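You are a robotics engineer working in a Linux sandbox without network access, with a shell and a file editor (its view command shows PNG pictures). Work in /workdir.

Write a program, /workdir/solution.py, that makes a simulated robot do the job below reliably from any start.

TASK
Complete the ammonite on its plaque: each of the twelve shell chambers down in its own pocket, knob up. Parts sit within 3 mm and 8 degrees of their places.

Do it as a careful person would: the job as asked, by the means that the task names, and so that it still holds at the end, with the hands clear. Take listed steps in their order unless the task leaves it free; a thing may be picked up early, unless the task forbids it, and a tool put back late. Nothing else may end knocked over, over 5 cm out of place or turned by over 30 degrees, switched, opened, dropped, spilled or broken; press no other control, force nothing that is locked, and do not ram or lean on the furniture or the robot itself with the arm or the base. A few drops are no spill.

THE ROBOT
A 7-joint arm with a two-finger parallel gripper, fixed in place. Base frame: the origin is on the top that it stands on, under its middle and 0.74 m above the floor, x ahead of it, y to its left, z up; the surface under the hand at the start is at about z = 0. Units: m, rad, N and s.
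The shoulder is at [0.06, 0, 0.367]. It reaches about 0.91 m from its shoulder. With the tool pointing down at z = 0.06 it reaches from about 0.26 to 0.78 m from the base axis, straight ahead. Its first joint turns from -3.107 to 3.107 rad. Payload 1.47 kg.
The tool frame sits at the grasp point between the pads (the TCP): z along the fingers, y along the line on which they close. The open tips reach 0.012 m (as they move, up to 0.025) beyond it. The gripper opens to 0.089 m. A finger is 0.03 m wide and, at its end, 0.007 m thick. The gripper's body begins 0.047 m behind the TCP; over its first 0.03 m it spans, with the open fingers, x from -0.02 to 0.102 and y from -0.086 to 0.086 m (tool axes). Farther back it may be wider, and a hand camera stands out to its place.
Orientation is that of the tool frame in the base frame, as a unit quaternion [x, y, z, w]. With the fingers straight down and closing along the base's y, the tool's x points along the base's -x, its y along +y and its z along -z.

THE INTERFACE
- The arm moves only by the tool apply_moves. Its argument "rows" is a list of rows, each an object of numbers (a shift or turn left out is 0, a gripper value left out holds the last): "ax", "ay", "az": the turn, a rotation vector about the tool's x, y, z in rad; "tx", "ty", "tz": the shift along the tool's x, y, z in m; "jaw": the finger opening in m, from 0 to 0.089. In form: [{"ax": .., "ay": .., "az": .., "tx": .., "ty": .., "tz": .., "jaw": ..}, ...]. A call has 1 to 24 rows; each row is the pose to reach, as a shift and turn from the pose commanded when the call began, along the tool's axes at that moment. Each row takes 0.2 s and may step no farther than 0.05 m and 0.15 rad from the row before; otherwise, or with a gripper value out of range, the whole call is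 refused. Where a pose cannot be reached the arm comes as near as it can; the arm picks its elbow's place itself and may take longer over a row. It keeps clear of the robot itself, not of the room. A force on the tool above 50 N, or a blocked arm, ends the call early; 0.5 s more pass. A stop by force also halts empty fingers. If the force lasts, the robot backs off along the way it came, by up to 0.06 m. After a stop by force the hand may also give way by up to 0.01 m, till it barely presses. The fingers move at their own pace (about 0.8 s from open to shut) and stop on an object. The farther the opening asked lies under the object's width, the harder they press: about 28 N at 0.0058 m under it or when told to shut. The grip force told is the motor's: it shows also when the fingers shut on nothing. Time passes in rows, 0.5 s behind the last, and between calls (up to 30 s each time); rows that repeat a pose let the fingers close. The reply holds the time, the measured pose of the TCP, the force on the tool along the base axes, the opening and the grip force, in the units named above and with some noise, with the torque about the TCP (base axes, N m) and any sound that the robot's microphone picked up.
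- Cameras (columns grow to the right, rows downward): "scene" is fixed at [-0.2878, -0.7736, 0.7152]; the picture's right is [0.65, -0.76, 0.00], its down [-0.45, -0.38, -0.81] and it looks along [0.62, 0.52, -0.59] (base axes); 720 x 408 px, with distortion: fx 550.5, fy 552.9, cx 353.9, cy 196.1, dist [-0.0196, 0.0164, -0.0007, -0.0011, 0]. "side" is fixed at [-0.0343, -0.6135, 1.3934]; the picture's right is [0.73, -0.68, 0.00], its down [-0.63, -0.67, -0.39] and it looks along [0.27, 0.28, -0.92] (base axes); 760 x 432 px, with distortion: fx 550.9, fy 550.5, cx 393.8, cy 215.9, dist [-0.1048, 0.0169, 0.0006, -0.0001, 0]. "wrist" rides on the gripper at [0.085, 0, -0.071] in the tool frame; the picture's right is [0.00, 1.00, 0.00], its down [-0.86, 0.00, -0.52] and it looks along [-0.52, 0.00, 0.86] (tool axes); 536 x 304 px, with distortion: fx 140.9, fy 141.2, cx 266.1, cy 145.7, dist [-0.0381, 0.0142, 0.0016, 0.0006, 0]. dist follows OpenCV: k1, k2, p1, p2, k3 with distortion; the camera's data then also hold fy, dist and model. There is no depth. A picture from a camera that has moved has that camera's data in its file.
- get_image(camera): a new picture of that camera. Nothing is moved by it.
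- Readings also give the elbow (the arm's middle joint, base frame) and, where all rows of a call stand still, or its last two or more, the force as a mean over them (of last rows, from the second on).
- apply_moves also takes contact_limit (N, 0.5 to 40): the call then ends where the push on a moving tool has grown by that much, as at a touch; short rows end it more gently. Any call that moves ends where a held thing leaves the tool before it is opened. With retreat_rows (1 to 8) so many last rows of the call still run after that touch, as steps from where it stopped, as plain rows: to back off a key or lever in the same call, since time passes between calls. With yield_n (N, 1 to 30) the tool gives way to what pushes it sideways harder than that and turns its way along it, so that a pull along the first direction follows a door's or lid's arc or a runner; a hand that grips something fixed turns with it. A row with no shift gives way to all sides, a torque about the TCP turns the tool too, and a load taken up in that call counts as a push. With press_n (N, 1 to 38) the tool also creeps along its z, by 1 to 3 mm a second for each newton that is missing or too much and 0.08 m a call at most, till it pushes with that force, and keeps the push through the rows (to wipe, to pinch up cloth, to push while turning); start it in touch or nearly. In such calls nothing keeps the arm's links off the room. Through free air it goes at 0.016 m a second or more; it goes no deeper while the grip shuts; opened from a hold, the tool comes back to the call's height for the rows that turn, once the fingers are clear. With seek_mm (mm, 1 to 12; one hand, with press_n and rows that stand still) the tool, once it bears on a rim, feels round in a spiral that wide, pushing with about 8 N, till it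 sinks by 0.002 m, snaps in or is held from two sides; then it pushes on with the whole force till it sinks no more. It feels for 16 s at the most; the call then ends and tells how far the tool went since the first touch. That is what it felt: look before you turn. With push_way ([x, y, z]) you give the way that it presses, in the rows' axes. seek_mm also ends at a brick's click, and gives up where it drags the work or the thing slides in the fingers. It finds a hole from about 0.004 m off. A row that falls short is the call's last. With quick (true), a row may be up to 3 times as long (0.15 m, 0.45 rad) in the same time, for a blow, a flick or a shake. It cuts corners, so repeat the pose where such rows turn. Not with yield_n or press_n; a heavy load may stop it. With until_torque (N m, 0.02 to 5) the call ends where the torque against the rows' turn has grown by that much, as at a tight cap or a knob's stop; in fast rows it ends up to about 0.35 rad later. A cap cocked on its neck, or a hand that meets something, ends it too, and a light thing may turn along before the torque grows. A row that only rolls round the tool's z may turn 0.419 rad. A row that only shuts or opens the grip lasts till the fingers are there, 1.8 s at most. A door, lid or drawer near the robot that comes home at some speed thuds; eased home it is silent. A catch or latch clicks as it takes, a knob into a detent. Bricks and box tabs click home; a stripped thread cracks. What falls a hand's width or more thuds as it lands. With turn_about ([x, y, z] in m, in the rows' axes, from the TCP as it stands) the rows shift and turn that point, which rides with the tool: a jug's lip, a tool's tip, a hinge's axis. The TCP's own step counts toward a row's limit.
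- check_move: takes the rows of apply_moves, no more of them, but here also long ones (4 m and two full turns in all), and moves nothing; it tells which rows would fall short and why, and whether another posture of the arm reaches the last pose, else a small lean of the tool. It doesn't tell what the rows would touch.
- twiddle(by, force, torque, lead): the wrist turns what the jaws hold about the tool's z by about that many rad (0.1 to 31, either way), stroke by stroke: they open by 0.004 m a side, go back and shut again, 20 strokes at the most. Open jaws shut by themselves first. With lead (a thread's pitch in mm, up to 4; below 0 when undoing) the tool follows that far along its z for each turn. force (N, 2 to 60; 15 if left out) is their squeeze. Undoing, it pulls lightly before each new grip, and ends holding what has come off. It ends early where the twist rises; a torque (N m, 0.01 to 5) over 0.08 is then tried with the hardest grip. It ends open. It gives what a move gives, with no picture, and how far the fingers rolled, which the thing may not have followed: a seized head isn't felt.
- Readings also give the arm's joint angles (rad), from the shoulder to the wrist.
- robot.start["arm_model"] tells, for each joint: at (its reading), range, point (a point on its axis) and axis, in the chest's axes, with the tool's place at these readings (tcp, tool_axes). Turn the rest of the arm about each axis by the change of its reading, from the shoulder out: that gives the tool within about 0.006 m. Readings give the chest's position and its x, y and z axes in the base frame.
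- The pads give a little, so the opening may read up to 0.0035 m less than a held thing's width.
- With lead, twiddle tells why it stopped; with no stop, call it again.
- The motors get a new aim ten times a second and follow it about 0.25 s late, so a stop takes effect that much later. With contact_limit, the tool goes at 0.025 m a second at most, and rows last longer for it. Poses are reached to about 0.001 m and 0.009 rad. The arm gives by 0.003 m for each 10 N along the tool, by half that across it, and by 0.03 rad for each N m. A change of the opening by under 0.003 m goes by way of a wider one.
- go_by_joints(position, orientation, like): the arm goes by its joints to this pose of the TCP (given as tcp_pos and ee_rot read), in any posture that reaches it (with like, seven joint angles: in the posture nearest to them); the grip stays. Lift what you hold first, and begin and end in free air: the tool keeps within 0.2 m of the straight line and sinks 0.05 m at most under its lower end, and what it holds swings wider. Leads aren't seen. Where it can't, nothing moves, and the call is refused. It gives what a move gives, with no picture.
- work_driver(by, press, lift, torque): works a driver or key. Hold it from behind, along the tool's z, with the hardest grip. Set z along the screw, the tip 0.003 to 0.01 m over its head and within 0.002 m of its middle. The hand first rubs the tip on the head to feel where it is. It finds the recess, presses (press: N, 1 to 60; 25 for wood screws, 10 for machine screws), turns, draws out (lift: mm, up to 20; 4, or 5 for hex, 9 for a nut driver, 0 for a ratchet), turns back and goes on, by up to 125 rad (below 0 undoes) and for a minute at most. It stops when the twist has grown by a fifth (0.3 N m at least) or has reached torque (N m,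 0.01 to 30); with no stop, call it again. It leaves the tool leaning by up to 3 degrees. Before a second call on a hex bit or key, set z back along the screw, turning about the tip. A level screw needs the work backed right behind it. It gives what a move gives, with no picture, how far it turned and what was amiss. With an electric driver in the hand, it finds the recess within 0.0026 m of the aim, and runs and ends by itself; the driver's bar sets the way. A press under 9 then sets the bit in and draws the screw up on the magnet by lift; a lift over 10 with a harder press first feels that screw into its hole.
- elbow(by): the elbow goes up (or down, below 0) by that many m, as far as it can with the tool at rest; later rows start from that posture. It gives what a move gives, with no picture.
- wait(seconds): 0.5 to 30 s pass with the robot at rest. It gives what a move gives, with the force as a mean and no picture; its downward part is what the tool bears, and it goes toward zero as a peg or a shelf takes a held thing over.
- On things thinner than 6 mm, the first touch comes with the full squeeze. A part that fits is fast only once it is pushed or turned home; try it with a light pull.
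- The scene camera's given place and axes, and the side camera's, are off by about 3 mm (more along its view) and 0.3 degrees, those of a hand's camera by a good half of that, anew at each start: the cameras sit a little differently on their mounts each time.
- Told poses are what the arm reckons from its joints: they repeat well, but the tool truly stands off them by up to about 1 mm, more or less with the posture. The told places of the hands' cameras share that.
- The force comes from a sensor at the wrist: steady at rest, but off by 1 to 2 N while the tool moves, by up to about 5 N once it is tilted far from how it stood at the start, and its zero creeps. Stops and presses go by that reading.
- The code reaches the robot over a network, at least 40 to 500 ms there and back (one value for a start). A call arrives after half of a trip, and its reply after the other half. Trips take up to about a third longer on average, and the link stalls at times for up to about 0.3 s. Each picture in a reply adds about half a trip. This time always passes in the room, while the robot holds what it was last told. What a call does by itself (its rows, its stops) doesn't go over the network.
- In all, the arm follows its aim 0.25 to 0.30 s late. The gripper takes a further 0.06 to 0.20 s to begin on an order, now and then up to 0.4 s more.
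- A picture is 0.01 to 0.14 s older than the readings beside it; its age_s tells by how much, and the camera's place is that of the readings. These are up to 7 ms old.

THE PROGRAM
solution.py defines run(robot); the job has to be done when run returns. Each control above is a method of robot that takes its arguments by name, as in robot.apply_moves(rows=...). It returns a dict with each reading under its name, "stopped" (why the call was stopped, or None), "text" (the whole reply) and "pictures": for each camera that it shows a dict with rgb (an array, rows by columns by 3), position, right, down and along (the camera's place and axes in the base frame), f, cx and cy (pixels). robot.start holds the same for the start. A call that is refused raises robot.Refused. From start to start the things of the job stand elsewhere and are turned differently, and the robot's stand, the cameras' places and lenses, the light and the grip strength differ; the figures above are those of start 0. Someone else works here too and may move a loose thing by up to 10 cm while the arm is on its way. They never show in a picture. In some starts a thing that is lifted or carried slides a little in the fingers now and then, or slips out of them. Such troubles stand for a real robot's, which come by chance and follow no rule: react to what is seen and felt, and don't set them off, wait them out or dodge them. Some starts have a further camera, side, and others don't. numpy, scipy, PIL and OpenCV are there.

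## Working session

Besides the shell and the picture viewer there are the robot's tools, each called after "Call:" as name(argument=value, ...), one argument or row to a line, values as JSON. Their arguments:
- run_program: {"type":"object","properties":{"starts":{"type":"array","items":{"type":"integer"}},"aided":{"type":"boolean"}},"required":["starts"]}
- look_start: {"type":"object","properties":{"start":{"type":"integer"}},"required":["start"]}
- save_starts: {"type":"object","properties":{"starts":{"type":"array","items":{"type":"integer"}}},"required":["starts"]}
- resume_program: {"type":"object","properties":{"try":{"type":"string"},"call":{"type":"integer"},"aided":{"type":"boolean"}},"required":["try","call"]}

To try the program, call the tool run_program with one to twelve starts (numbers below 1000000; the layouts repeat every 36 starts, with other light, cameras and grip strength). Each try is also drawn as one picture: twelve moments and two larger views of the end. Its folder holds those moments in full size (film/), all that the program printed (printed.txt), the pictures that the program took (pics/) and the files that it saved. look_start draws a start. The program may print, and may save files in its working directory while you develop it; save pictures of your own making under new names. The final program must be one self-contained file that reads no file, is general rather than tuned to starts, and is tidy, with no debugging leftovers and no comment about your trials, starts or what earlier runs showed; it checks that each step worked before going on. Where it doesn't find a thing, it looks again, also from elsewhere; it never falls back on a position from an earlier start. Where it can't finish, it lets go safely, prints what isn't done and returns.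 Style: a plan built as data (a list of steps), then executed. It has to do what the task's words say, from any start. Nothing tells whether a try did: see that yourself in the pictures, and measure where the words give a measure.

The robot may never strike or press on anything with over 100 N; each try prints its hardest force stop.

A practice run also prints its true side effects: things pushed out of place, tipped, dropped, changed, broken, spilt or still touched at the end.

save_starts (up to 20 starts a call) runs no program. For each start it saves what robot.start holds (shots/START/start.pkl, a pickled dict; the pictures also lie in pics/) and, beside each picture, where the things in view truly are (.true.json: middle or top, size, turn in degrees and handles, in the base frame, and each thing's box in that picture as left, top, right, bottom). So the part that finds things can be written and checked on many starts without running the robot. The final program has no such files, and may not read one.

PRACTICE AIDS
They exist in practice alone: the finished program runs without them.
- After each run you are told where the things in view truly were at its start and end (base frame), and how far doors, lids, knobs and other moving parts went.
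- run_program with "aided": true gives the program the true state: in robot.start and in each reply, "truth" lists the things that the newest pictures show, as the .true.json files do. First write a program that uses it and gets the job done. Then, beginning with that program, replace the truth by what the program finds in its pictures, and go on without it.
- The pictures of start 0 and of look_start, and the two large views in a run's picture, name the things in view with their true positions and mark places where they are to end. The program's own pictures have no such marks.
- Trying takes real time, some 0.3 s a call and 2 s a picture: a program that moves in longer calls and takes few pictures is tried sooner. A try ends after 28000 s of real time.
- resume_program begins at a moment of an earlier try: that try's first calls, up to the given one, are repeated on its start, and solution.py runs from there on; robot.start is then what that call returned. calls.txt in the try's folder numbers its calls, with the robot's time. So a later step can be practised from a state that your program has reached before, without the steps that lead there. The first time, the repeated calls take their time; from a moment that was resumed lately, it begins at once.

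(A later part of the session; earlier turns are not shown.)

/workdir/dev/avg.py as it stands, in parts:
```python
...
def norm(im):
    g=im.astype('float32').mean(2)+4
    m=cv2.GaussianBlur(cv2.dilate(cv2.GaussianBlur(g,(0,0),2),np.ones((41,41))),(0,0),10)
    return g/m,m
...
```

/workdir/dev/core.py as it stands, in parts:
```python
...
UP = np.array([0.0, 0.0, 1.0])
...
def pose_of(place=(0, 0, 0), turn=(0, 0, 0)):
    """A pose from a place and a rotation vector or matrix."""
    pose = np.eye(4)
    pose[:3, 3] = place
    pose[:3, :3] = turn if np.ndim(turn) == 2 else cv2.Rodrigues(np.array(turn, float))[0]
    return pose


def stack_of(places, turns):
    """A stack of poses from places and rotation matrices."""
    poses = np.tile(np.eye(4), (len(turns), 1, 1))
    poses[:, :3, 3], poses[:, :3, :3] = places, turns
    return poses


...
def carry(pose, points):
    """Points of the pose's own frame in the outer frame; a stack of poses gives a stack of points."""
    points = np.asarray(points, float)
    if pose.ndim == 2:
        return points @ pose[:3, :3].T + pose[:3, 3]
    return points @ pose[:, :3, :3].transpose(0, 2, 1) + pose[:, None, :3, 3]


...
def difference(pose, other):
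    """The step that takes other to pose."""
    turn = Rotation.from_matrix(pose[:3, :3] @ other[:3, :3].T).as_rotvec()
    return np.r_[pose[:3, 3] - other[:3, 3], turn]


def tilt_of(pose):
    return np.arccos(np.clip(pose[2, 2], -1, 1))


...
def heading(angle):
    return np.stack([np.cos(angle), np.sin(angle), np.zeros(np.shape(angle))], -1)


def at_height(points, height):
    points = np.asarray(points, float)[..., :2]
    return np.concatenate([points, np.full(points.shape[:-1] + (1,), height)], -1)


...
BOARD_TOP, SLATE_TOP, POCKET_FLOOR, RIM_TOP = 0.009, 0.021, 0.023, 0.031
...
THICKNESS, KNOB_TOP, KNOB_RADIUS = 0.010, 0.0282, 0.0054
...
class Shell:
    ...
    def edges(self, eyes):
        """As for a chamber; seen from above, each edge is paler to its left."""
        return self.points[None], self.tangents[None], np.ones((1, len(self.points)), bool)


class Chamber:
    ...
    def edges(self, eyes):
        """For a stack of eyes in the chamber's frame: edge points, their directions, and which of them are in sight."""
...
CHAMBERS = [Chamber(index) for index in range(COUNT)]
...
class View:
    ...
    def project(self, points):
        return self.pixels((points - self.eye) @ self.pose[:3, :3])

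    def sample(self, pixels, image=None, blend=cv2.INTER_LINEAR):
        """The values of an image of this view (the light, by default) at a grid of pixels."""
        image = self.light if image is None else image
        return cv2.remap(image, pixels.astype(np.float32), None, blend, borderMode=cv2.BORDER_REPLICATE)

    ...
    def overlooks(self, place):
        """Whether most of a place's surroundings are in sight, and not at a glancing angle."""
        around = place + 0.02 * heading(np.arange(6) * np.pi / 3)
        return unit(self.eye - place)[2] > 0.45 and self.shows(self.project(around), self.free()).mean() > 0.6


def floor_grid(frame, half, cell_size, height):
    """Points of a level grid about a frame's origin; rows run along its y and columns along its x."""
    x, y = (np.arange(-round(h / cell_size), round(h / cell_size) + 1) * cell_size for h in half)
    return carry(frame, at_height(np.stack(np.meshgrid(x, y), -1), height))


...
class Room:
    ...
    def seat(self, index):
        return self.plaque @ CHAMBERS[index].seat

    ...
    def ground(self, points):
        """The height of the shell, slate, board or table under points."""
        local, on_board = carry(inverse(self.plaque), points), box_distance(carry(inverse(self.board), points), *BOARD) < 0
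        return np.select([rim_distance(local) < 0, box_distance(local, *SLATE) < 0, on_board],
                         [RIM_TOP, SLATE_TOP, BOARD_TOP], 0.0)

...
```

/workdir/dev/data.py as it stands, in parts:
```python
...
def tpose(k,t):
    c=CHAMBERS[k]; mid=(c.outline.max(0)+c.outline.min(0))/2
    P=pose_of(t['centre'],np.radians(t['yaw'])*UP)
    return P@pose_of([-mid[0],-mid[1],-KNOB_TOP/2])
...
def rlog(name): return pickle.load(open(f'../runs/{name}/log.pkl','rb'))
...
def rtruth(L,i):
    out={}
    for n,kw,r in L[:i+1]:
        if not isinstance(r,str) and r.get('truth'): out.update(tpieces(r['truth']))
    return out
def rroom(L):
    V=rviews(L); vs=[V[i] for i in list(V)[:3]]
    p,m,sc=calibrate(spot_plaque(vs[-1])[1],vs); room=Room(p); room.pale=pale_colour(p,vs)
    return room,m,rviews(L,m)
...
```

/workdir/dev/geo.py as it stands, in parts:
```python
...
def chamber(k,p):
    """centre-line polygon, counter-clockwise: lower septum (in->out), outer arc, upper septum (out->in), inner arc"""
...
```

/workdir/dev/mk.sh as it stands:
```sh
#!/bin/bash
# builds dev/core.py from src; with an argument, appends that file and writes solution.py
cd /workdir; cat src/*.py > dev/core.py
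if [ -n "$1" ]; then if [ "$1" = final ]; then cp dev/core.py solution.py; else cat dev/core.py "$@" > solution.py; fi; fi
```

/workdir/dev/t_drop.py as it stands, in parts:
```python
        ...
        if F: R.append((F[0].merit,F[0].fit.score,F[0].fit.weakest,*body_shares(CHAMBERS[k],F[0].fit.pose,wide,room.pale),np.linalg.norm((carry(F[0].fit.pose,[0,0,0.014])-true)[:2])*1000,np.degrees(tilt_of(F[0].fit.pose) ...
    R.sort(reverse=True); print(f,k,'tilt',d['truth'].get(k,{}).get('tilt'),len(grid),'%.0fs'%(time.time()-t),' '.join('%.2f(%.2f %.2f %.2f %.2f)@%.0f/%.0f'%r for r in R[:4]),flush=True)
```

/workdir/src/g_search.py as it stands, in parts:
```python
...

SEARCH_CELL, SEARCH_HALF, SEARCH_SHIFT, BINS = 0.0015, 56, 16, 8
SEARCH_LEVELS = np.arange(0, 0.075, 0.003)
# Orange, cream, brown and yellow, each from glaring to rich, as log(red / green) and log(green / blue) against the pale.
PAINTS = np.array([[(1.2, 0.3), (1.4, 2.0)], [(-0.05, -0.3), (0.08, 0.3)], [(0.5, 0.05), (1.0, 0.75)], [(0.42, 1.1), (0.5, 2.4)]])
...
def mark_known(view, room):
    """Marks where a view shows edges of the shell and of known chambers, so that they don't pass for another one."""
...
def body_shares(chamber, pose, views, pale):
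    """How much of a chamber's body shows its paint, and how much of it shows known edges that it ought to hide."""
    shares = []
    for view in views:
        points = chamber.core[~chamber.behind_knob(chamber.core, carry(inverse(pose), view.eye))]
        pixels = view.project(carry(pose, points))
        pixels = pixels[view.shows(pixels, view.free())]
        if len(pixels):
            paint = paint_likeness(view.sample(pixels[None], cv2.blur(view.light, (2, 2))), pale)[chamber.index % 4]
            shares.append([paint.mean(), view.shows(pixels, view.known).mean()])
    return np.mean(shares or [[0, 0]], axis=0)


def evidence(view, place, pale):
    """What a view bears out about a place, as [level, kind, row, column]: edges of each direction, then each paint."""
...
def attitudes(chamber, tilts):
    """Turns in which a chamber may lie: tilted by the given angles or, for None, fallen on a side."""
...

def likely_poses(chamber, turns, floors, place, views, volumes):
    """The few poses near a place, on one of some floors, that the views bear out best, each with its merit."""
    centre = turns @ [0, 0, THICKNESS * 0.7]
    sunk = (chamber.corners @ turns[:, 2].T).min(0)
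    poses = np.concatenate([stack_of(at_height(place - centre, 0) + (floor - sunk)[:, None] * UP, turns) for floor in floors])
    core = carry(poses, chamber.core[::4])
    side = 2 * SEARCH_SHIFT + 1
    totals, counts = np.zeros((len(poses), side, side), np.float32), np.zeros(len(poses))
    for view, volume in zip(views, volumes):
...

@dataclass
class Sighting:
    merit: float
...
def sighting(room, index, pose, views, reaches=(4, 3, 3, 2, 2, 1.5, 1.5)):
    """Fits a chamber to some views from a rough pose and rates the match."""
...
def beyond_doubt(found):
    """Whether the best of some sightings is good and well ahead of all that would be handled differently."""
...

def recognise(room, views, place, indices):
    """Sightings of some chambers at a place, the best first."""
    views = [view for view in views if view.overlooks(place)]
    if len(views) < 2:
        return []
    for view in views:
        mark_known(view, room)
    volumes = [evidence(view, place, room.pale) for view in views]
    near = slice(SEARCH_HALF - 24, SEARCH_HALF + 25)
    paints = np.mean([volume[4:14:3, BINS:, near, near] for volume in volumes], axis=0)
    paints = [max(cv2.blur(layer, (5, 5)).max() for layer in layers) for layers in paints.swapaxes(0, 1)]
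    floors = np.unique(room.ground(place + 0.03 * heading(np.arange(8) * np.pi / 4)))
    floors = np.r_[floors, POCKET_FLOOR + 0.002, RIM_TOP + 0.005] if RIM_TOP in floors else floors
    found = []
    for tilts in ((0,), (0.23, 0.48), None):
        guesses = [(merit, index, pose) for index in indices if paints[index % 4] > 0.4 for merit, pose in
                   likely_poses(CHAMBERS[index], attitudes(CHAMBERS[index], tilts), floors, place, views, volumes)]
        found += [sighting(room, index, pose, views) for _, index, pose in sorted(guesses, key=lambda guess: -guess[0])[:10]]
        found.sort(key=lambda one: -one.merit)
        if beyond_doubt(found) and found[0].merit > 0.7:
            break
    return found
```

View /workdir/view/d.png

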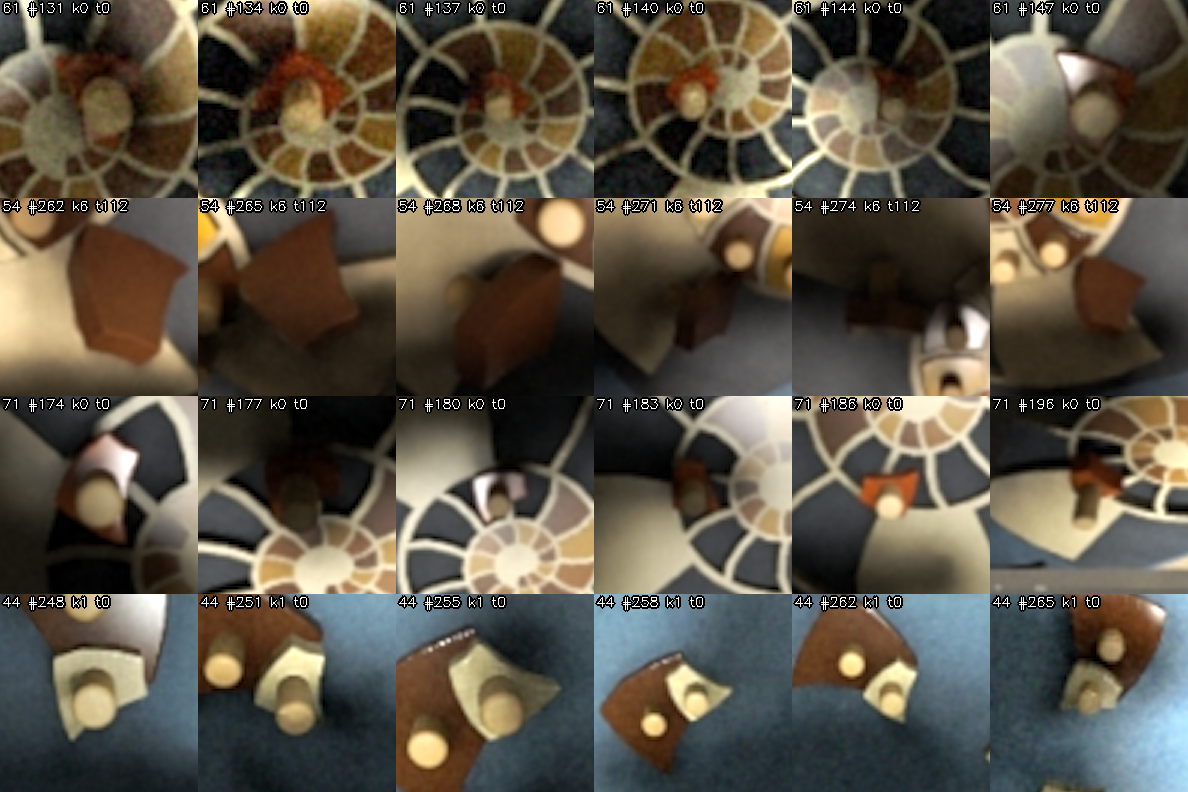

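```bash
cd /workdir; python - <<'E'
def sub(f,a,b):
    s=open(f).read(); assert s.count(a)==1,(f,a,s.count(a)); open(f,'w').write(s.replace(a,b))
f='src/g_search.py'
sub(f,"SEARCH_CELL, SEARCH_HALF, SEARCH_SHIFT, BINS = 0.0015, 56, 16, 8","SEARCH_CELL, SEARCH_HALF, BINS = 0.0015, 56, 8")
sub(f,'''    return np.mean(shares or [[0, 0]], axis=0)''','''    paint, shining_through = np.array(shares or [[0, 0]]).T
    return (paint.max() + paint.mean()) / 2, shining_through.mean()''')
s=open(f).read()
a=s.index('def likely_poses'); b=s.index('@dataclass\nclass Sighting')
s=s[:a]+'''def likely_poses(chamber, turns, floors, about, shift, place, views, volumes):
    """The few poses, on one of some floors and within shift cells of a point, that the views bear out best, with their merits."""
    centre = turns @ [0, 0, THICKNESS * 0.7]
    sunk = (chamber.corners @ turns[:, 2].T).min(0)
    poses = np.concatenate([stack_of(at_height(about - centre, 0) + (floor - sunk)[:, None] * UP, turns) for floor in floors])
    side, merits = 2 * shift + 1, []
    for part in np.array_split(poses, 1 + len(poses) // 2000):
        core = carry(part, chamber.core[::4])
        totals, counts = np.zeros((len(part), side, side), np.float32), np.zeros(len(part))
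        for view, volume in zip(views, volumes):
            points, tangents, seen = chamber.edges(np.einsum("nij,ni->nj", part[:, :3, :3], view.eye - part[:, :3, 3]))
            points, tangents = carry(part, points), tangents @ part[:, :3, :3].transpose(0, 2, 1)
            across = np.cross(tangents, view.eye - points)
            kinds = np.round(np.arctan2(across[..., 1], across[..., 0]) * BINS / np.pi).astype(int) % BINS
            kinds = np.c_[kinds, np.full(core.shape[:2], BINS + chamber.index % 4)]
            points, seen = np.concatenate([points, core], axis=1), np.c_[seen, np.ones(core.shape[:2], bool)]
            levels = np.clip(np.round(points[..., 2] / SEARCH_LEVELS[1]), 0, len(SEARCH_LEVELS) - 1).astype(int)
            cells = np.round((points[..., :2] - place[:2]) / SEARCH_CELL).astype(int) + SEARCH_HALF - shift
            cells = np.clip(cells, 0, 2 * (SEARCH_HALF - shift))
            windows = np.lib.stride_tricks.sliding_window_view(volume, (side, side), axis=(2, 3))
            for number, mask in enumerate(seen):
                totals[number] += windows[levels[number, mask], kinds[number, mask], *cells[number, mask].T[::-1]].sum(0)
            counts += seen.sum(1)
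        best = totals.reshape(len(part), -1).argmax(1)
        merits.extend(totals.max((1, 2)) / (counts + 20))
        part[:, :2, 3] += (np.c_[best % side, best // side] - shift) * SEARCH_CELL
    chosen = []
    for number in np.argsort(merits)[:-200:-1]:
        if len(chosen) < 6 and all(np.linalg.norm(difference(poses[number], other)[3:]) > 0.4 for _, other in chosen):
            chosen.append((merits[number], poses[number]))
    return chosen


'''+s[b:]
a=s.index('def recognise')
s=s[:a]+'''def best_lit(views, place):
    """Up to three views that show a place, leaving out those in which it lies in the arm's shadow if two others remain."""
    patch = floor_grid(pose_of(place), (0.02, 0.02), 0.002, 0)
    rated = sorted(((np.median(view.sample(view.project(patch))), view) for view in views if view.overlooks(place)), key=lambda pair: -pair[0])
    return [view for rank, (light, view) in enumerate(rated[:3]) if rank < 2 or light > 0.35 * rated[1][0]]


def recognise(room, views, place, indices, thorough=False):
    """Sightings of some chambers at a place, the best first. A thorough search tries a doubtful one in every attitude."""
    views = best_lit(views, place)
    if len(views) < 2:
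        return []
    for view in views:
        mark_known(view, room)
    volumes = [evidence(view, place, room.pale) for view in views]
    near = slice(SEARCH_HALF - 24, SEARCH_HALF + 25)
    paints = np.max([volume[4:16:3, BINS:, near, near] for volume in volumes], axis=0)
    indices = [index for index in indices if max(cv2.blur(layer, (5, 5)).max() for layer in paints[:, index % 4]) > 0.5]
    floors = np.unique(room.ground(place + 0.03 * heading(np.arange(8) * np.pi / 4)))
    floors = np.r_[floors, POCKET_FLOOR + 0.002, RIM_TOP + 0.005] if RIM_TOP in floors else floors
    found, about, shift = [], place, 16
    for tilts in ((0,), (0.23, 0.48), None, EVERY_TILT):
        if tilts is EVERY_TILT:
            if not (thorough and found and 0.22 < found[0].merit < 0.7):
                break
            indices, about, shift = [found[0].index], carry(found[0].fit.pose, 0.7 * THICKNESS * UP), 6
        guesses = [(merit, index, pose) for index in indices for merit, pose in
                   likely_poses(CHAMBERS[index], attitudes(CHAMBERS[index], tilts), floors, about, shift, place, views, volumes)]
        found += [sighting(room, index, pose, views) for _, index, pose in sorted(guesses, key=lambda guess: -guess[0])[:10]]
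        found.sort(key=lambda one: -one.merit)
        if beyond_doubt(found) and found[0].merit > 0.7:
            break
    return found
'''
s=s.replace("# Orange, cream","EVERY_TILT = np.arange(0.75, np.pi, 0.29)\n# Orange, cream")
open(f,'w').write(s)
E
dev/mk.sh; cd dev; cat > t_ins.py <<'E'
import sys
from data import *
def state(L,room,i,k):
    tr=rtruth(L,i)
    room.seated={j for j,u in tr.items() if np.linalg.norm(tpose(j,u)[:3,3]-room.seat(j)[:3,3])<0.003 and j!=k}
    room.loose={j:tpose(j,u) for j,u in tr.items() if j not in room.seated and u['tilt']<5 and j!=k}
    return tr[k]
for spec in sys.argv[1:]:
    s,k,*groups=spec.split(':'); k=int(k); L=rlog(s); room,m,V=rroom(L)
    for g in groups:
        a,b=map(int,g.split('-')); ids=[i for i in V if a<=i<=b]; t=state(L,room,b,k); c=np.array(t['centre']); vs=[V[i] for i in ids]; t0=time.time()
        place=at_height(c+[0.008,-0.006,0],0.033); F=recognise(room,vs,place,{k},True); used=best_lit(vs,place)
        print(s,k,ids,[ids[vs.index(v)] for v in used],'tilt',t['tilt'],'%.0fs'%(time.time()-t0),['%.2f(%.2f %.2f %.2f %.2f)@%.0f/%.0f'%(o.merit,o.fit.score,o.fit.weakest,*body_shares(CHAMBERS[k],o.fit.pose,used,room.pale),np.linalg.norm(carry(o.fit.pose,0.014*UP)-c)*1000,np.degrees(tilt_of(o.fit.pose))) for o in F[:2]],flush=True)
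E
export OMP_NUM_THREADS=1; (timeout 400 python t_ins.py 012_start61:0:129-134:135-144:145-159:129-166 012_start71:0:171-177:178-186:171-215 > /tmp/o1 2>&1 & timeout 400 python t_ins.py 012_start54:6:260-265:260-268:269-277:284-289:290-302 > /tmp/o2 2>&1; wait); cat /tmp/o1 /tmp/o2
```

```text
012_start61 0 [131, 134] [131, 134] tilt 0 5s ['0.27(0.28 0.22 0.69 0.00)@2/1', '0.19(0.21 0.17 0.52 0.02)@2/1']
012_start61 0 [137, 140, 144] [140, 144, 137] tilt 0 7s ['0.36(0.38 0.33 0.72 0.05)@4/2', '0.35(0.38 0.33 0.70 0.06)@4/1']
012_start61 0 [147, 150, 154, 159] [159, 154, 147] tilt 0 6s ['0.49(0.60 0.59 0.61 0.18)@1/3', '0.48(0.60 0.58 0.57 0.18)@1/2']
012_start61 0 [131, 134, 137, 140, 144, 147, 150, 154, 159, 163, 166] [159, 163, 154] tilt 0 6s ['0.51(0.65 0.60 0.62 0.21)@1/1', '0.47(0.59 0.54 0.61 0.20)@4/4']
012_start71 0 [174, 177] [174, 177] tilt 0 5s ['0.42(0.59 0.47 0.37 0.12)@1/2', '0.36(0.53 0.43 0.37 0.18)@1/4']
012_start71 0 [180, 183, 186] [180, 186] tilt 0 4s ['0.54(0.68 0.61 0.62 0.20)@2/4', '0.53(0.68 0.63 0.62 0.22)@2/3']
012_start71 0 [174, 177, 180, 183, 186, 190, 193, 196, 199, 202, 206, 209, 215] [180, 186, 174] tilt 0 8s ['0.54(0.71 0.66 0.59 0.24)@1/2', '0.51(0.68 0.66 0.55 0.23)@1/5']
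012_start54 6 [262, 265] [262, 265] tilt 112 8s ['0.80(0.80 0.79 0.92 0.00)@3/114', '0.57(0.57 0.50 0.89 0.00)@8/133']
012_start54 6 [262, 265, 268] [268, 262] tilt 112 7s ['0.76(0.76 0.69 0.87 0.00)@3/112', '0.40(0.40 0.36 0.78 0.00)@6/130']
012_start54 6 [271, 274, 277] [277, 271] tilt 112 7s ['0.70(0.70 0.65 0.94 0.00)@3/113', '0.40(0.41 0.33 0.84 0.00)@7/128']
012_start54 6 [286, 289] [286, 289] tilt 112 8s ['0.31(0.33 0.28 0.57 0.04)@12/131', '0.28(0.28 0.24 0.73 0.00)@5/123']
012_start54 6 [292, 295, 299, 302] [292, 295, 299] tilt 112 13s ['0.40(0.41 0.36 0.86 0.03)@4/110', '0.31(0.33 0.30 0.72 0.06)@5/108']
```

```bash
cd /workdir; wc -l src/*; cat dev/mk.sh; cat src/a_head.py src/b_shapes.py | cut -c1-220
```

```text
   87 src/a_head.py
  165 src/b_shapes.py
  212 src/c_view.py
   57 src/d_plaque.py
  341 src/e_room.py
   44 src/f_spots.py
  186 src/g_search.py
  183 src/h_grips.py
  404 src/i_job.py
 1679 total
#!/bin/bash
# builds dev/core.py from src; with an argument, appends that file and writes solution.py
cd /workdir; cat src/*.py > dev/core.py
if [ -n "$1" ]; then if [ "$1" = final ]; then cp dev/core.py solution.py; else cat dev/core.py "$@" > solution.py; fi; fi
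"""Completes the ammonite: sets each of the twelve shell chambers into its pocket, knob up.

The plaque and the chambers are found by fitting models of their edges to pictures.
A chamber is carried by its knob, looked at again over its pocket, and felt into it.
Lengths are in metres and angles in radians; poses are 4 x 4 matrices in the base frame.
"""
import contextlib
import copy
import itertools
from dataclasses import dataclass, replace

import cv2
import numpy as np
from scipy.spatial import ConvexHull
from scipy.spatial.transform import Rotation

UP = np.array([0.0, 0.0, 1.0])


# ---------------------------------------------------------------- poses

def pose_of(place=(0, 0, 0), turn=(0, 0, 0)):
    """A pose from a place and a rotation vector or matrix."""
    pose = np.eye(4)
    pose[:3, 3] = place
    pose[:3, :3] = turn if np.ndim(turn) == 2 else cv2.Rodrigues(np.array(turn, float))[0]
    return pose


def stack_of(places, turns):
    """A stack of poses from places and rotation matrices."""
    poses = np.tile(np.eye(4), (len(turns), 1, 1))
    poses[:, :3, 3], poses[:, :3, :3] = places, turns
    return poses


def inverse(pose):
    return np.linalg.inv(pose)


def carry(pose, points):
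    """Points of the pose's own frame in the outer frame; a stack of poses gives a stack of points."""
    points = np.asarray(points, float)
    if pose.ndim == 2:
        return points @ pose[:3, :3].T + pose[:3, 3]
    return points @ pose[:, :3, :3].transpose(0, 2, 1) + pose[:, None, :3, 3]


def nudged(pose, step):
    """The pose shifted by step[:3] and turned about its own origin by step[3:], in the outer axes."""
    return pose_of(pose[:3, 3] + step[:3], pose_of(turn=step[3:])[:3, :3] @ pose[:3, :3])


def raised(pose, height):
    return pose_of(height * UP) @ pose


def difference(pose, other):
    """The step that takes other to pose."""
    turn = Rotation.from_matrix(pose[:3, :3] @ other[:3, :3].T).as_rotvec()
    return np.r_[pose[:3, 3] - other[:3, 3], turn]


def tilt_of(pose):
    return np.arccos(np.clip(pose[2, 2], -1, 1))


def yaw_of(pose):
    return np.arctan2(pose[1, 0] - pose[0, 1], pose[0, 0] + pose[1, 1])


def wrap(angle):
    return (angle + np.pi) % (2 * np.pi) - np.pi


def unit(vectors):
    return vectors / np.maximum(np.linalg.norm(vectors, axis=-1, keepdims=True), 1e-12)


def heading(angle):
    return np.stack([np.cos(angle), np.sin(angle), np.zeros(np.shape(angle))], -1)


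def at_height(points, height):
    points = np.asarray(points, float)[..., :2]
    return np.concatenate([points, np.full(points.shape[:-1] + (1,), height)], -1)


# ---------------------------------------------------------------- the shapes of the things
# The plaque's frame has its origin on the table under its middle, x along the board.

BOARD_TOP, SLATE_TOP, POCKET_FLOOR, RIM_TOP = 0.009, 0.021, 0.023, 0.031
BOARD = ((0.0, 0.01), (0.39, 0.17))          # middle and half size
SLATE = ((0.0, 0.0), (0.13, 0.125))
SPIRAL_MIDDLE = np.array([0.02078, -0.01787])
FIRST_SEPTUM, SEPTUM_PITCH, SEPTUM_BOW = 2.2006, np.radians(33), 0.076
FIRST_RADIUS, GROWTH = 0.052, 2.2
POCKET_INSET, CHAMBER_INSET = 0.0018, 0.00245
THICKNESS, KNOB_TOP, KNOB_RADIUS = 0.010, 0.0282, 0.0054
KNOB_MIDDLE = np.array([0, 0, (THICKNESS + KNOB_TOP) / 2])
COUNT = 12


def spiral(angle, share=1.0, beyond=0.0):
    """A point of the shell; share runs from the whorl within (0) to the whorl's own wall (1)."""
    radius = FIRST_RADIUS * GROWTH ** ((angle - FIRST_SEPTUM) / (2 * np.pi))
    radius = radius * (1 + share * (GROWTH - 1)) / GROWTH + beyond
    return SPIRAL_MIDDLE + np.asarray(radius)[..., None] * heading(angle)[..., :2]


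def sides_of(polygon):
    """Directions and outward normals of the sides of a counter-clockwise polygon."""
    along = unit(np.roll(polygon, -1, 0) - polygon)
    return along, along[:, ::-1] * [1, -1]


def cell(index, inset):
    """The outline of a cell of the shell, drawn in from the middle lines of its walls."""
    share = np.array([0, 1, 2, 3, 3, 3, 3, 2, 1, 0, 0]) / 3
    pitches = index + np.array([0, 0, 0, 0, 1 / 3, 2 / 3, 1, 1, 1, 1, 0.5])
    polygon = spiral(FIRST_SEPTUM + SEPTUM_PITCH * pitches - SEPTUM_BOW * np.sin(np.pi * share), share)
    after = sides_of(polygon)[1]
    before = np.roll(after, 1, 0)
    return polygon - inset * (after + before) / (1 + (after * before).sum(1))[:, None]


def along_outline(polygon, spacing):
    """Points on a polygon's sides, off its corners, with the outward normal at each."""
    points, normals = [], []
    for start, end, normal in zip(polygon, np.roll(polygon, -1, 0), sides_of(polygon)[1]):
        count = max(1, round(np.linalg.norm(end - start) / spacing))
        points += [start + (end - start) * (i + 0.5) / count for i in range(count)]
        normals += [normal] * count
    return np.array(points), np.array(normals)


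def outline_distance(polygon, points):
    """How far points lie outside a polygon; negative inside it."""
    side = np.roll(polygon, -1, 0) - polygon
    offset = np.asarray(points)[..., None, :2] - polygon
    share = np.clip((offset * side).sum(-1) / (side * side).sum(-1), 0, 1)
    distance = np.linalg.norm(offset - share[..., None] * side, axis=-1).min(-1)
    spans = (offset[..., 1] >= 0) != (offset[..., 1] >= side[:, 1])
    left = (side[:, 0] * offset[..., 1] - side[:, 1] * offset[..., 0]) * side[:, 1] > 0
    return np.where((spans & left).sum(-1) % 2, -distance, distance)


def box_distance(points, middle, half):
    """How far points lie outside a box or rectangle; negative inside it."""
    beyond = np.abs(np.asarray(points)[..., :len(middle)] - middle) - half
    return np.linalg.norm(np.maximum(beyond, 0), axis=-1) + np.minimum(beyond.max(-1), 0)


RIM = spiral(FIRST_SEPTUM + np.radians(np.linspace(78.1, 436.8, 37)), beyond=0.0029)
RIM_DISTANCES = outline_distance(RIM, np.moveaxis(np.mgrid[-100:101, -100:101], 0, -1) * 0.0015)
POCKETS = [cell(index, POCKET_INSET) for index in range(COUNT)]
INLAYS = [cell(index, 0.00143 * 1.042 ** index) for index in range(-15, 0)]


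def rim_distance(points):
    """How far points of the plaque's frame lie outside the shell's rim, from a table."""
    inside = np.clip(points[..., :2], -0.15, 0.15)
    cells = np.round(inside / 0.0015).astype(int) + 100
    return RIM_DISTANCES[cells[..., 0], cells[..., 1]] + np.linalg.norm(points[..., :2] - inside, axis=-1)


class Shell:
    """The edges of the plaque's pale wall tops. Pockets in `filled` are left out."""

    def __init__(self, filled=(), spacing=0.005):
        outlines = [(RIM, 1)] + [(inlay, -1) for inlay in INLAYS]
        outlines += [(POCKETS[index], -1) for index in range(COUNT) if index not in filled]
        samples = [(along_outline(polygon, spacing), sign) for polygon, sign in outlines]
        self.points = at_height(np.concatenate([points for (points, _), _ in samples]), RIM_TOP)
        darker = at_height(np.concatenate([sign * normals for (_, normals), sign in samples]), 0)
        self.tangents = np.cross(UP, darker)

    def edges(self, eyes):
        """As for a chamber; seen from above, each edge is paler to its left."""
        return self.points[None], self.tangents[None], np.ones((1, len(self.points)), bool)


class Chamber:
    """A loose shell chamber. Its frame lies under its knob and has the plaque's axes once it is seated."""

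    def __init__(self, index):
        self.index = index
        outline = cell(index, CHAMBER_INSET)
        following = np.roll(outline, -1, 0)
        areas = outline[:, 0] * following[:, 1] - outline[:, 1] * following[:, 0]
        middle = areas @ (outline + following) / (3 * areas.sum())
        self.seat = pose_of([*middle, POCKET_FLOOR])
        self.outline = outline - middle
        self.radius = np.linalg.norm(self.outline, axis=1).max()
        self.rim, normals = along_outline(self.outline, 0.002 + 0.05 * self.radius)
        self.normals = at_height(normals, 0)
        self.ring = heading(np.arange(14) * np.pi / 7)
        self.corners = np.r_[at_height(self.outline, 0), at_height(self.outline, THICKNESS),
                             at_height(KNOB_RADIUS * self.ring, KNOB_TOP)]
        self.core = at_height(0.78 * self.rim, 0.7 * THICKNESS)
        self.skin = np.r_[self.corners, at_height(self.rim[::2], 0), at_height(self.rim[::2], THICKNESS),
                          at_height(KNOB_RADIUS * self.ring[::2], (THICKNESS + KNOB_TOP) / 2)]

    def behind_knob(self, points, eyes):
        ray = eyes - points
        rise = np.where(np.abs(ray[..., 2]) < 1e-6, 1e-6, ray[..., 2])
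        enter, leave = np.sort([(THICKNESS - points[..., 2]) / rise, (KNOB_TOP - points[..., 2]) / rise], axis=0)
        nearest = -(points[..., :2] * ray[..., :2]).sum(-1) / np.maximum((ray[..., :2] ** 2).sum(-1), 1e-9)
        nearest = np.clip(nearest, np.maximum(enter, 0), np.maximum(leave, 0))
        offset = points[..., :2] + nearest[..., None] * ray[..., :2]
        return (leave > 1e-4) & (np.linalg.norm(offset, axis=-1) < KNOB_RADIUS + 0.0008)

    def behind_body(self, points, eyes):
        hidden, low = np.zeros(points.shape[:2], bool), eyes[:, 0, 2] < THICKNESS
        ray = eyes[low] - points[low]
        share = (THICKNESS - points[low, :, 2:]) / np.minimum(ray[..., 2:], -1e-6)
        hidden[low] = outline_distance(self.outline, points[low] + share * ray) < 0.0008
        return hidden

    def edges(self, eyes):
        """For a stack of eyes in the chamber's frame: edge points, their directions, and which of them are in sight."""
        eyes = eyes[:, None]
        height, steepness = eyes[..., 2], np.abs(unit(eyes)[..., 2])
        top, cap = at_height(self.rim, THICKNESS), at_height(KNOB_RADIUS * self.ring, KNOB_TOP)
        facing, front = (unit(eyes - top) * self.normals).sum(-1), (unit(eyes - cap) * self.ring).sum(-1)
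        along, around = np.cross(UP, self.normals), np.cross(UP, self.ring)
        turned = ((eyes[..., :2] - self.outline) * sides_of(self.outline)[1]).sum(-1) > 0
        flanks = KNOB_RADIUS * unit(np.cross(UP, eyes)) * [[1], [-1]]
        body = [(top, along, (facing > 0) | (height > THICKNESS)), (at_height(top, 0), along, (facing > 0.15) | (height < 0))]
        body += [(at_height(self.outline, level), UP, (turned != np.roll(turned, 1, 1)) & (steepness < 0.85))
                 for level in (0.3 * THICKNESS, 0.7 * THICKNESS)]
        knob = [(cap, around, (front > 0) | (height > KNOB_TOP)),
                (at_height(cap, THICKNESS), around, (front > 0.15) & (height > THICKNESS))]
        knob += [(at_height(flanks, level), UP, steepness < 0.95) for level in np.arange(0.013, KNOB_TOP, 0.004)]
        parts = []
        for group, behind in ((body, self.behind_knob), (knob, self.behind_body)):
            spread = [np.broadcast_arrays(points, tangents, seen[..., None]) for points, tangents, seen in group]
            points, tangents, seen = (np.concatenate(part, axis=1) for part in zip(*spread))
            parts.append((points, tangents, seen[..., 0] & ~behind(points, eyes)))
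        return [np.concatenate(part, axis=1) for part in zip(*parts)]


class Knob(Chamber):
    """The edges of a chamber's knob alone: what tells a filled pocket from an empty one."""

    def edges(self, eyes):
        points, tangents, seen = super().edges(eyes)
        return points, tangents, seen & (points[..., 2] > THICKNESS + 0.001)


CHAMBERS = [Chamber(index) for index in range(COUNT)]
```

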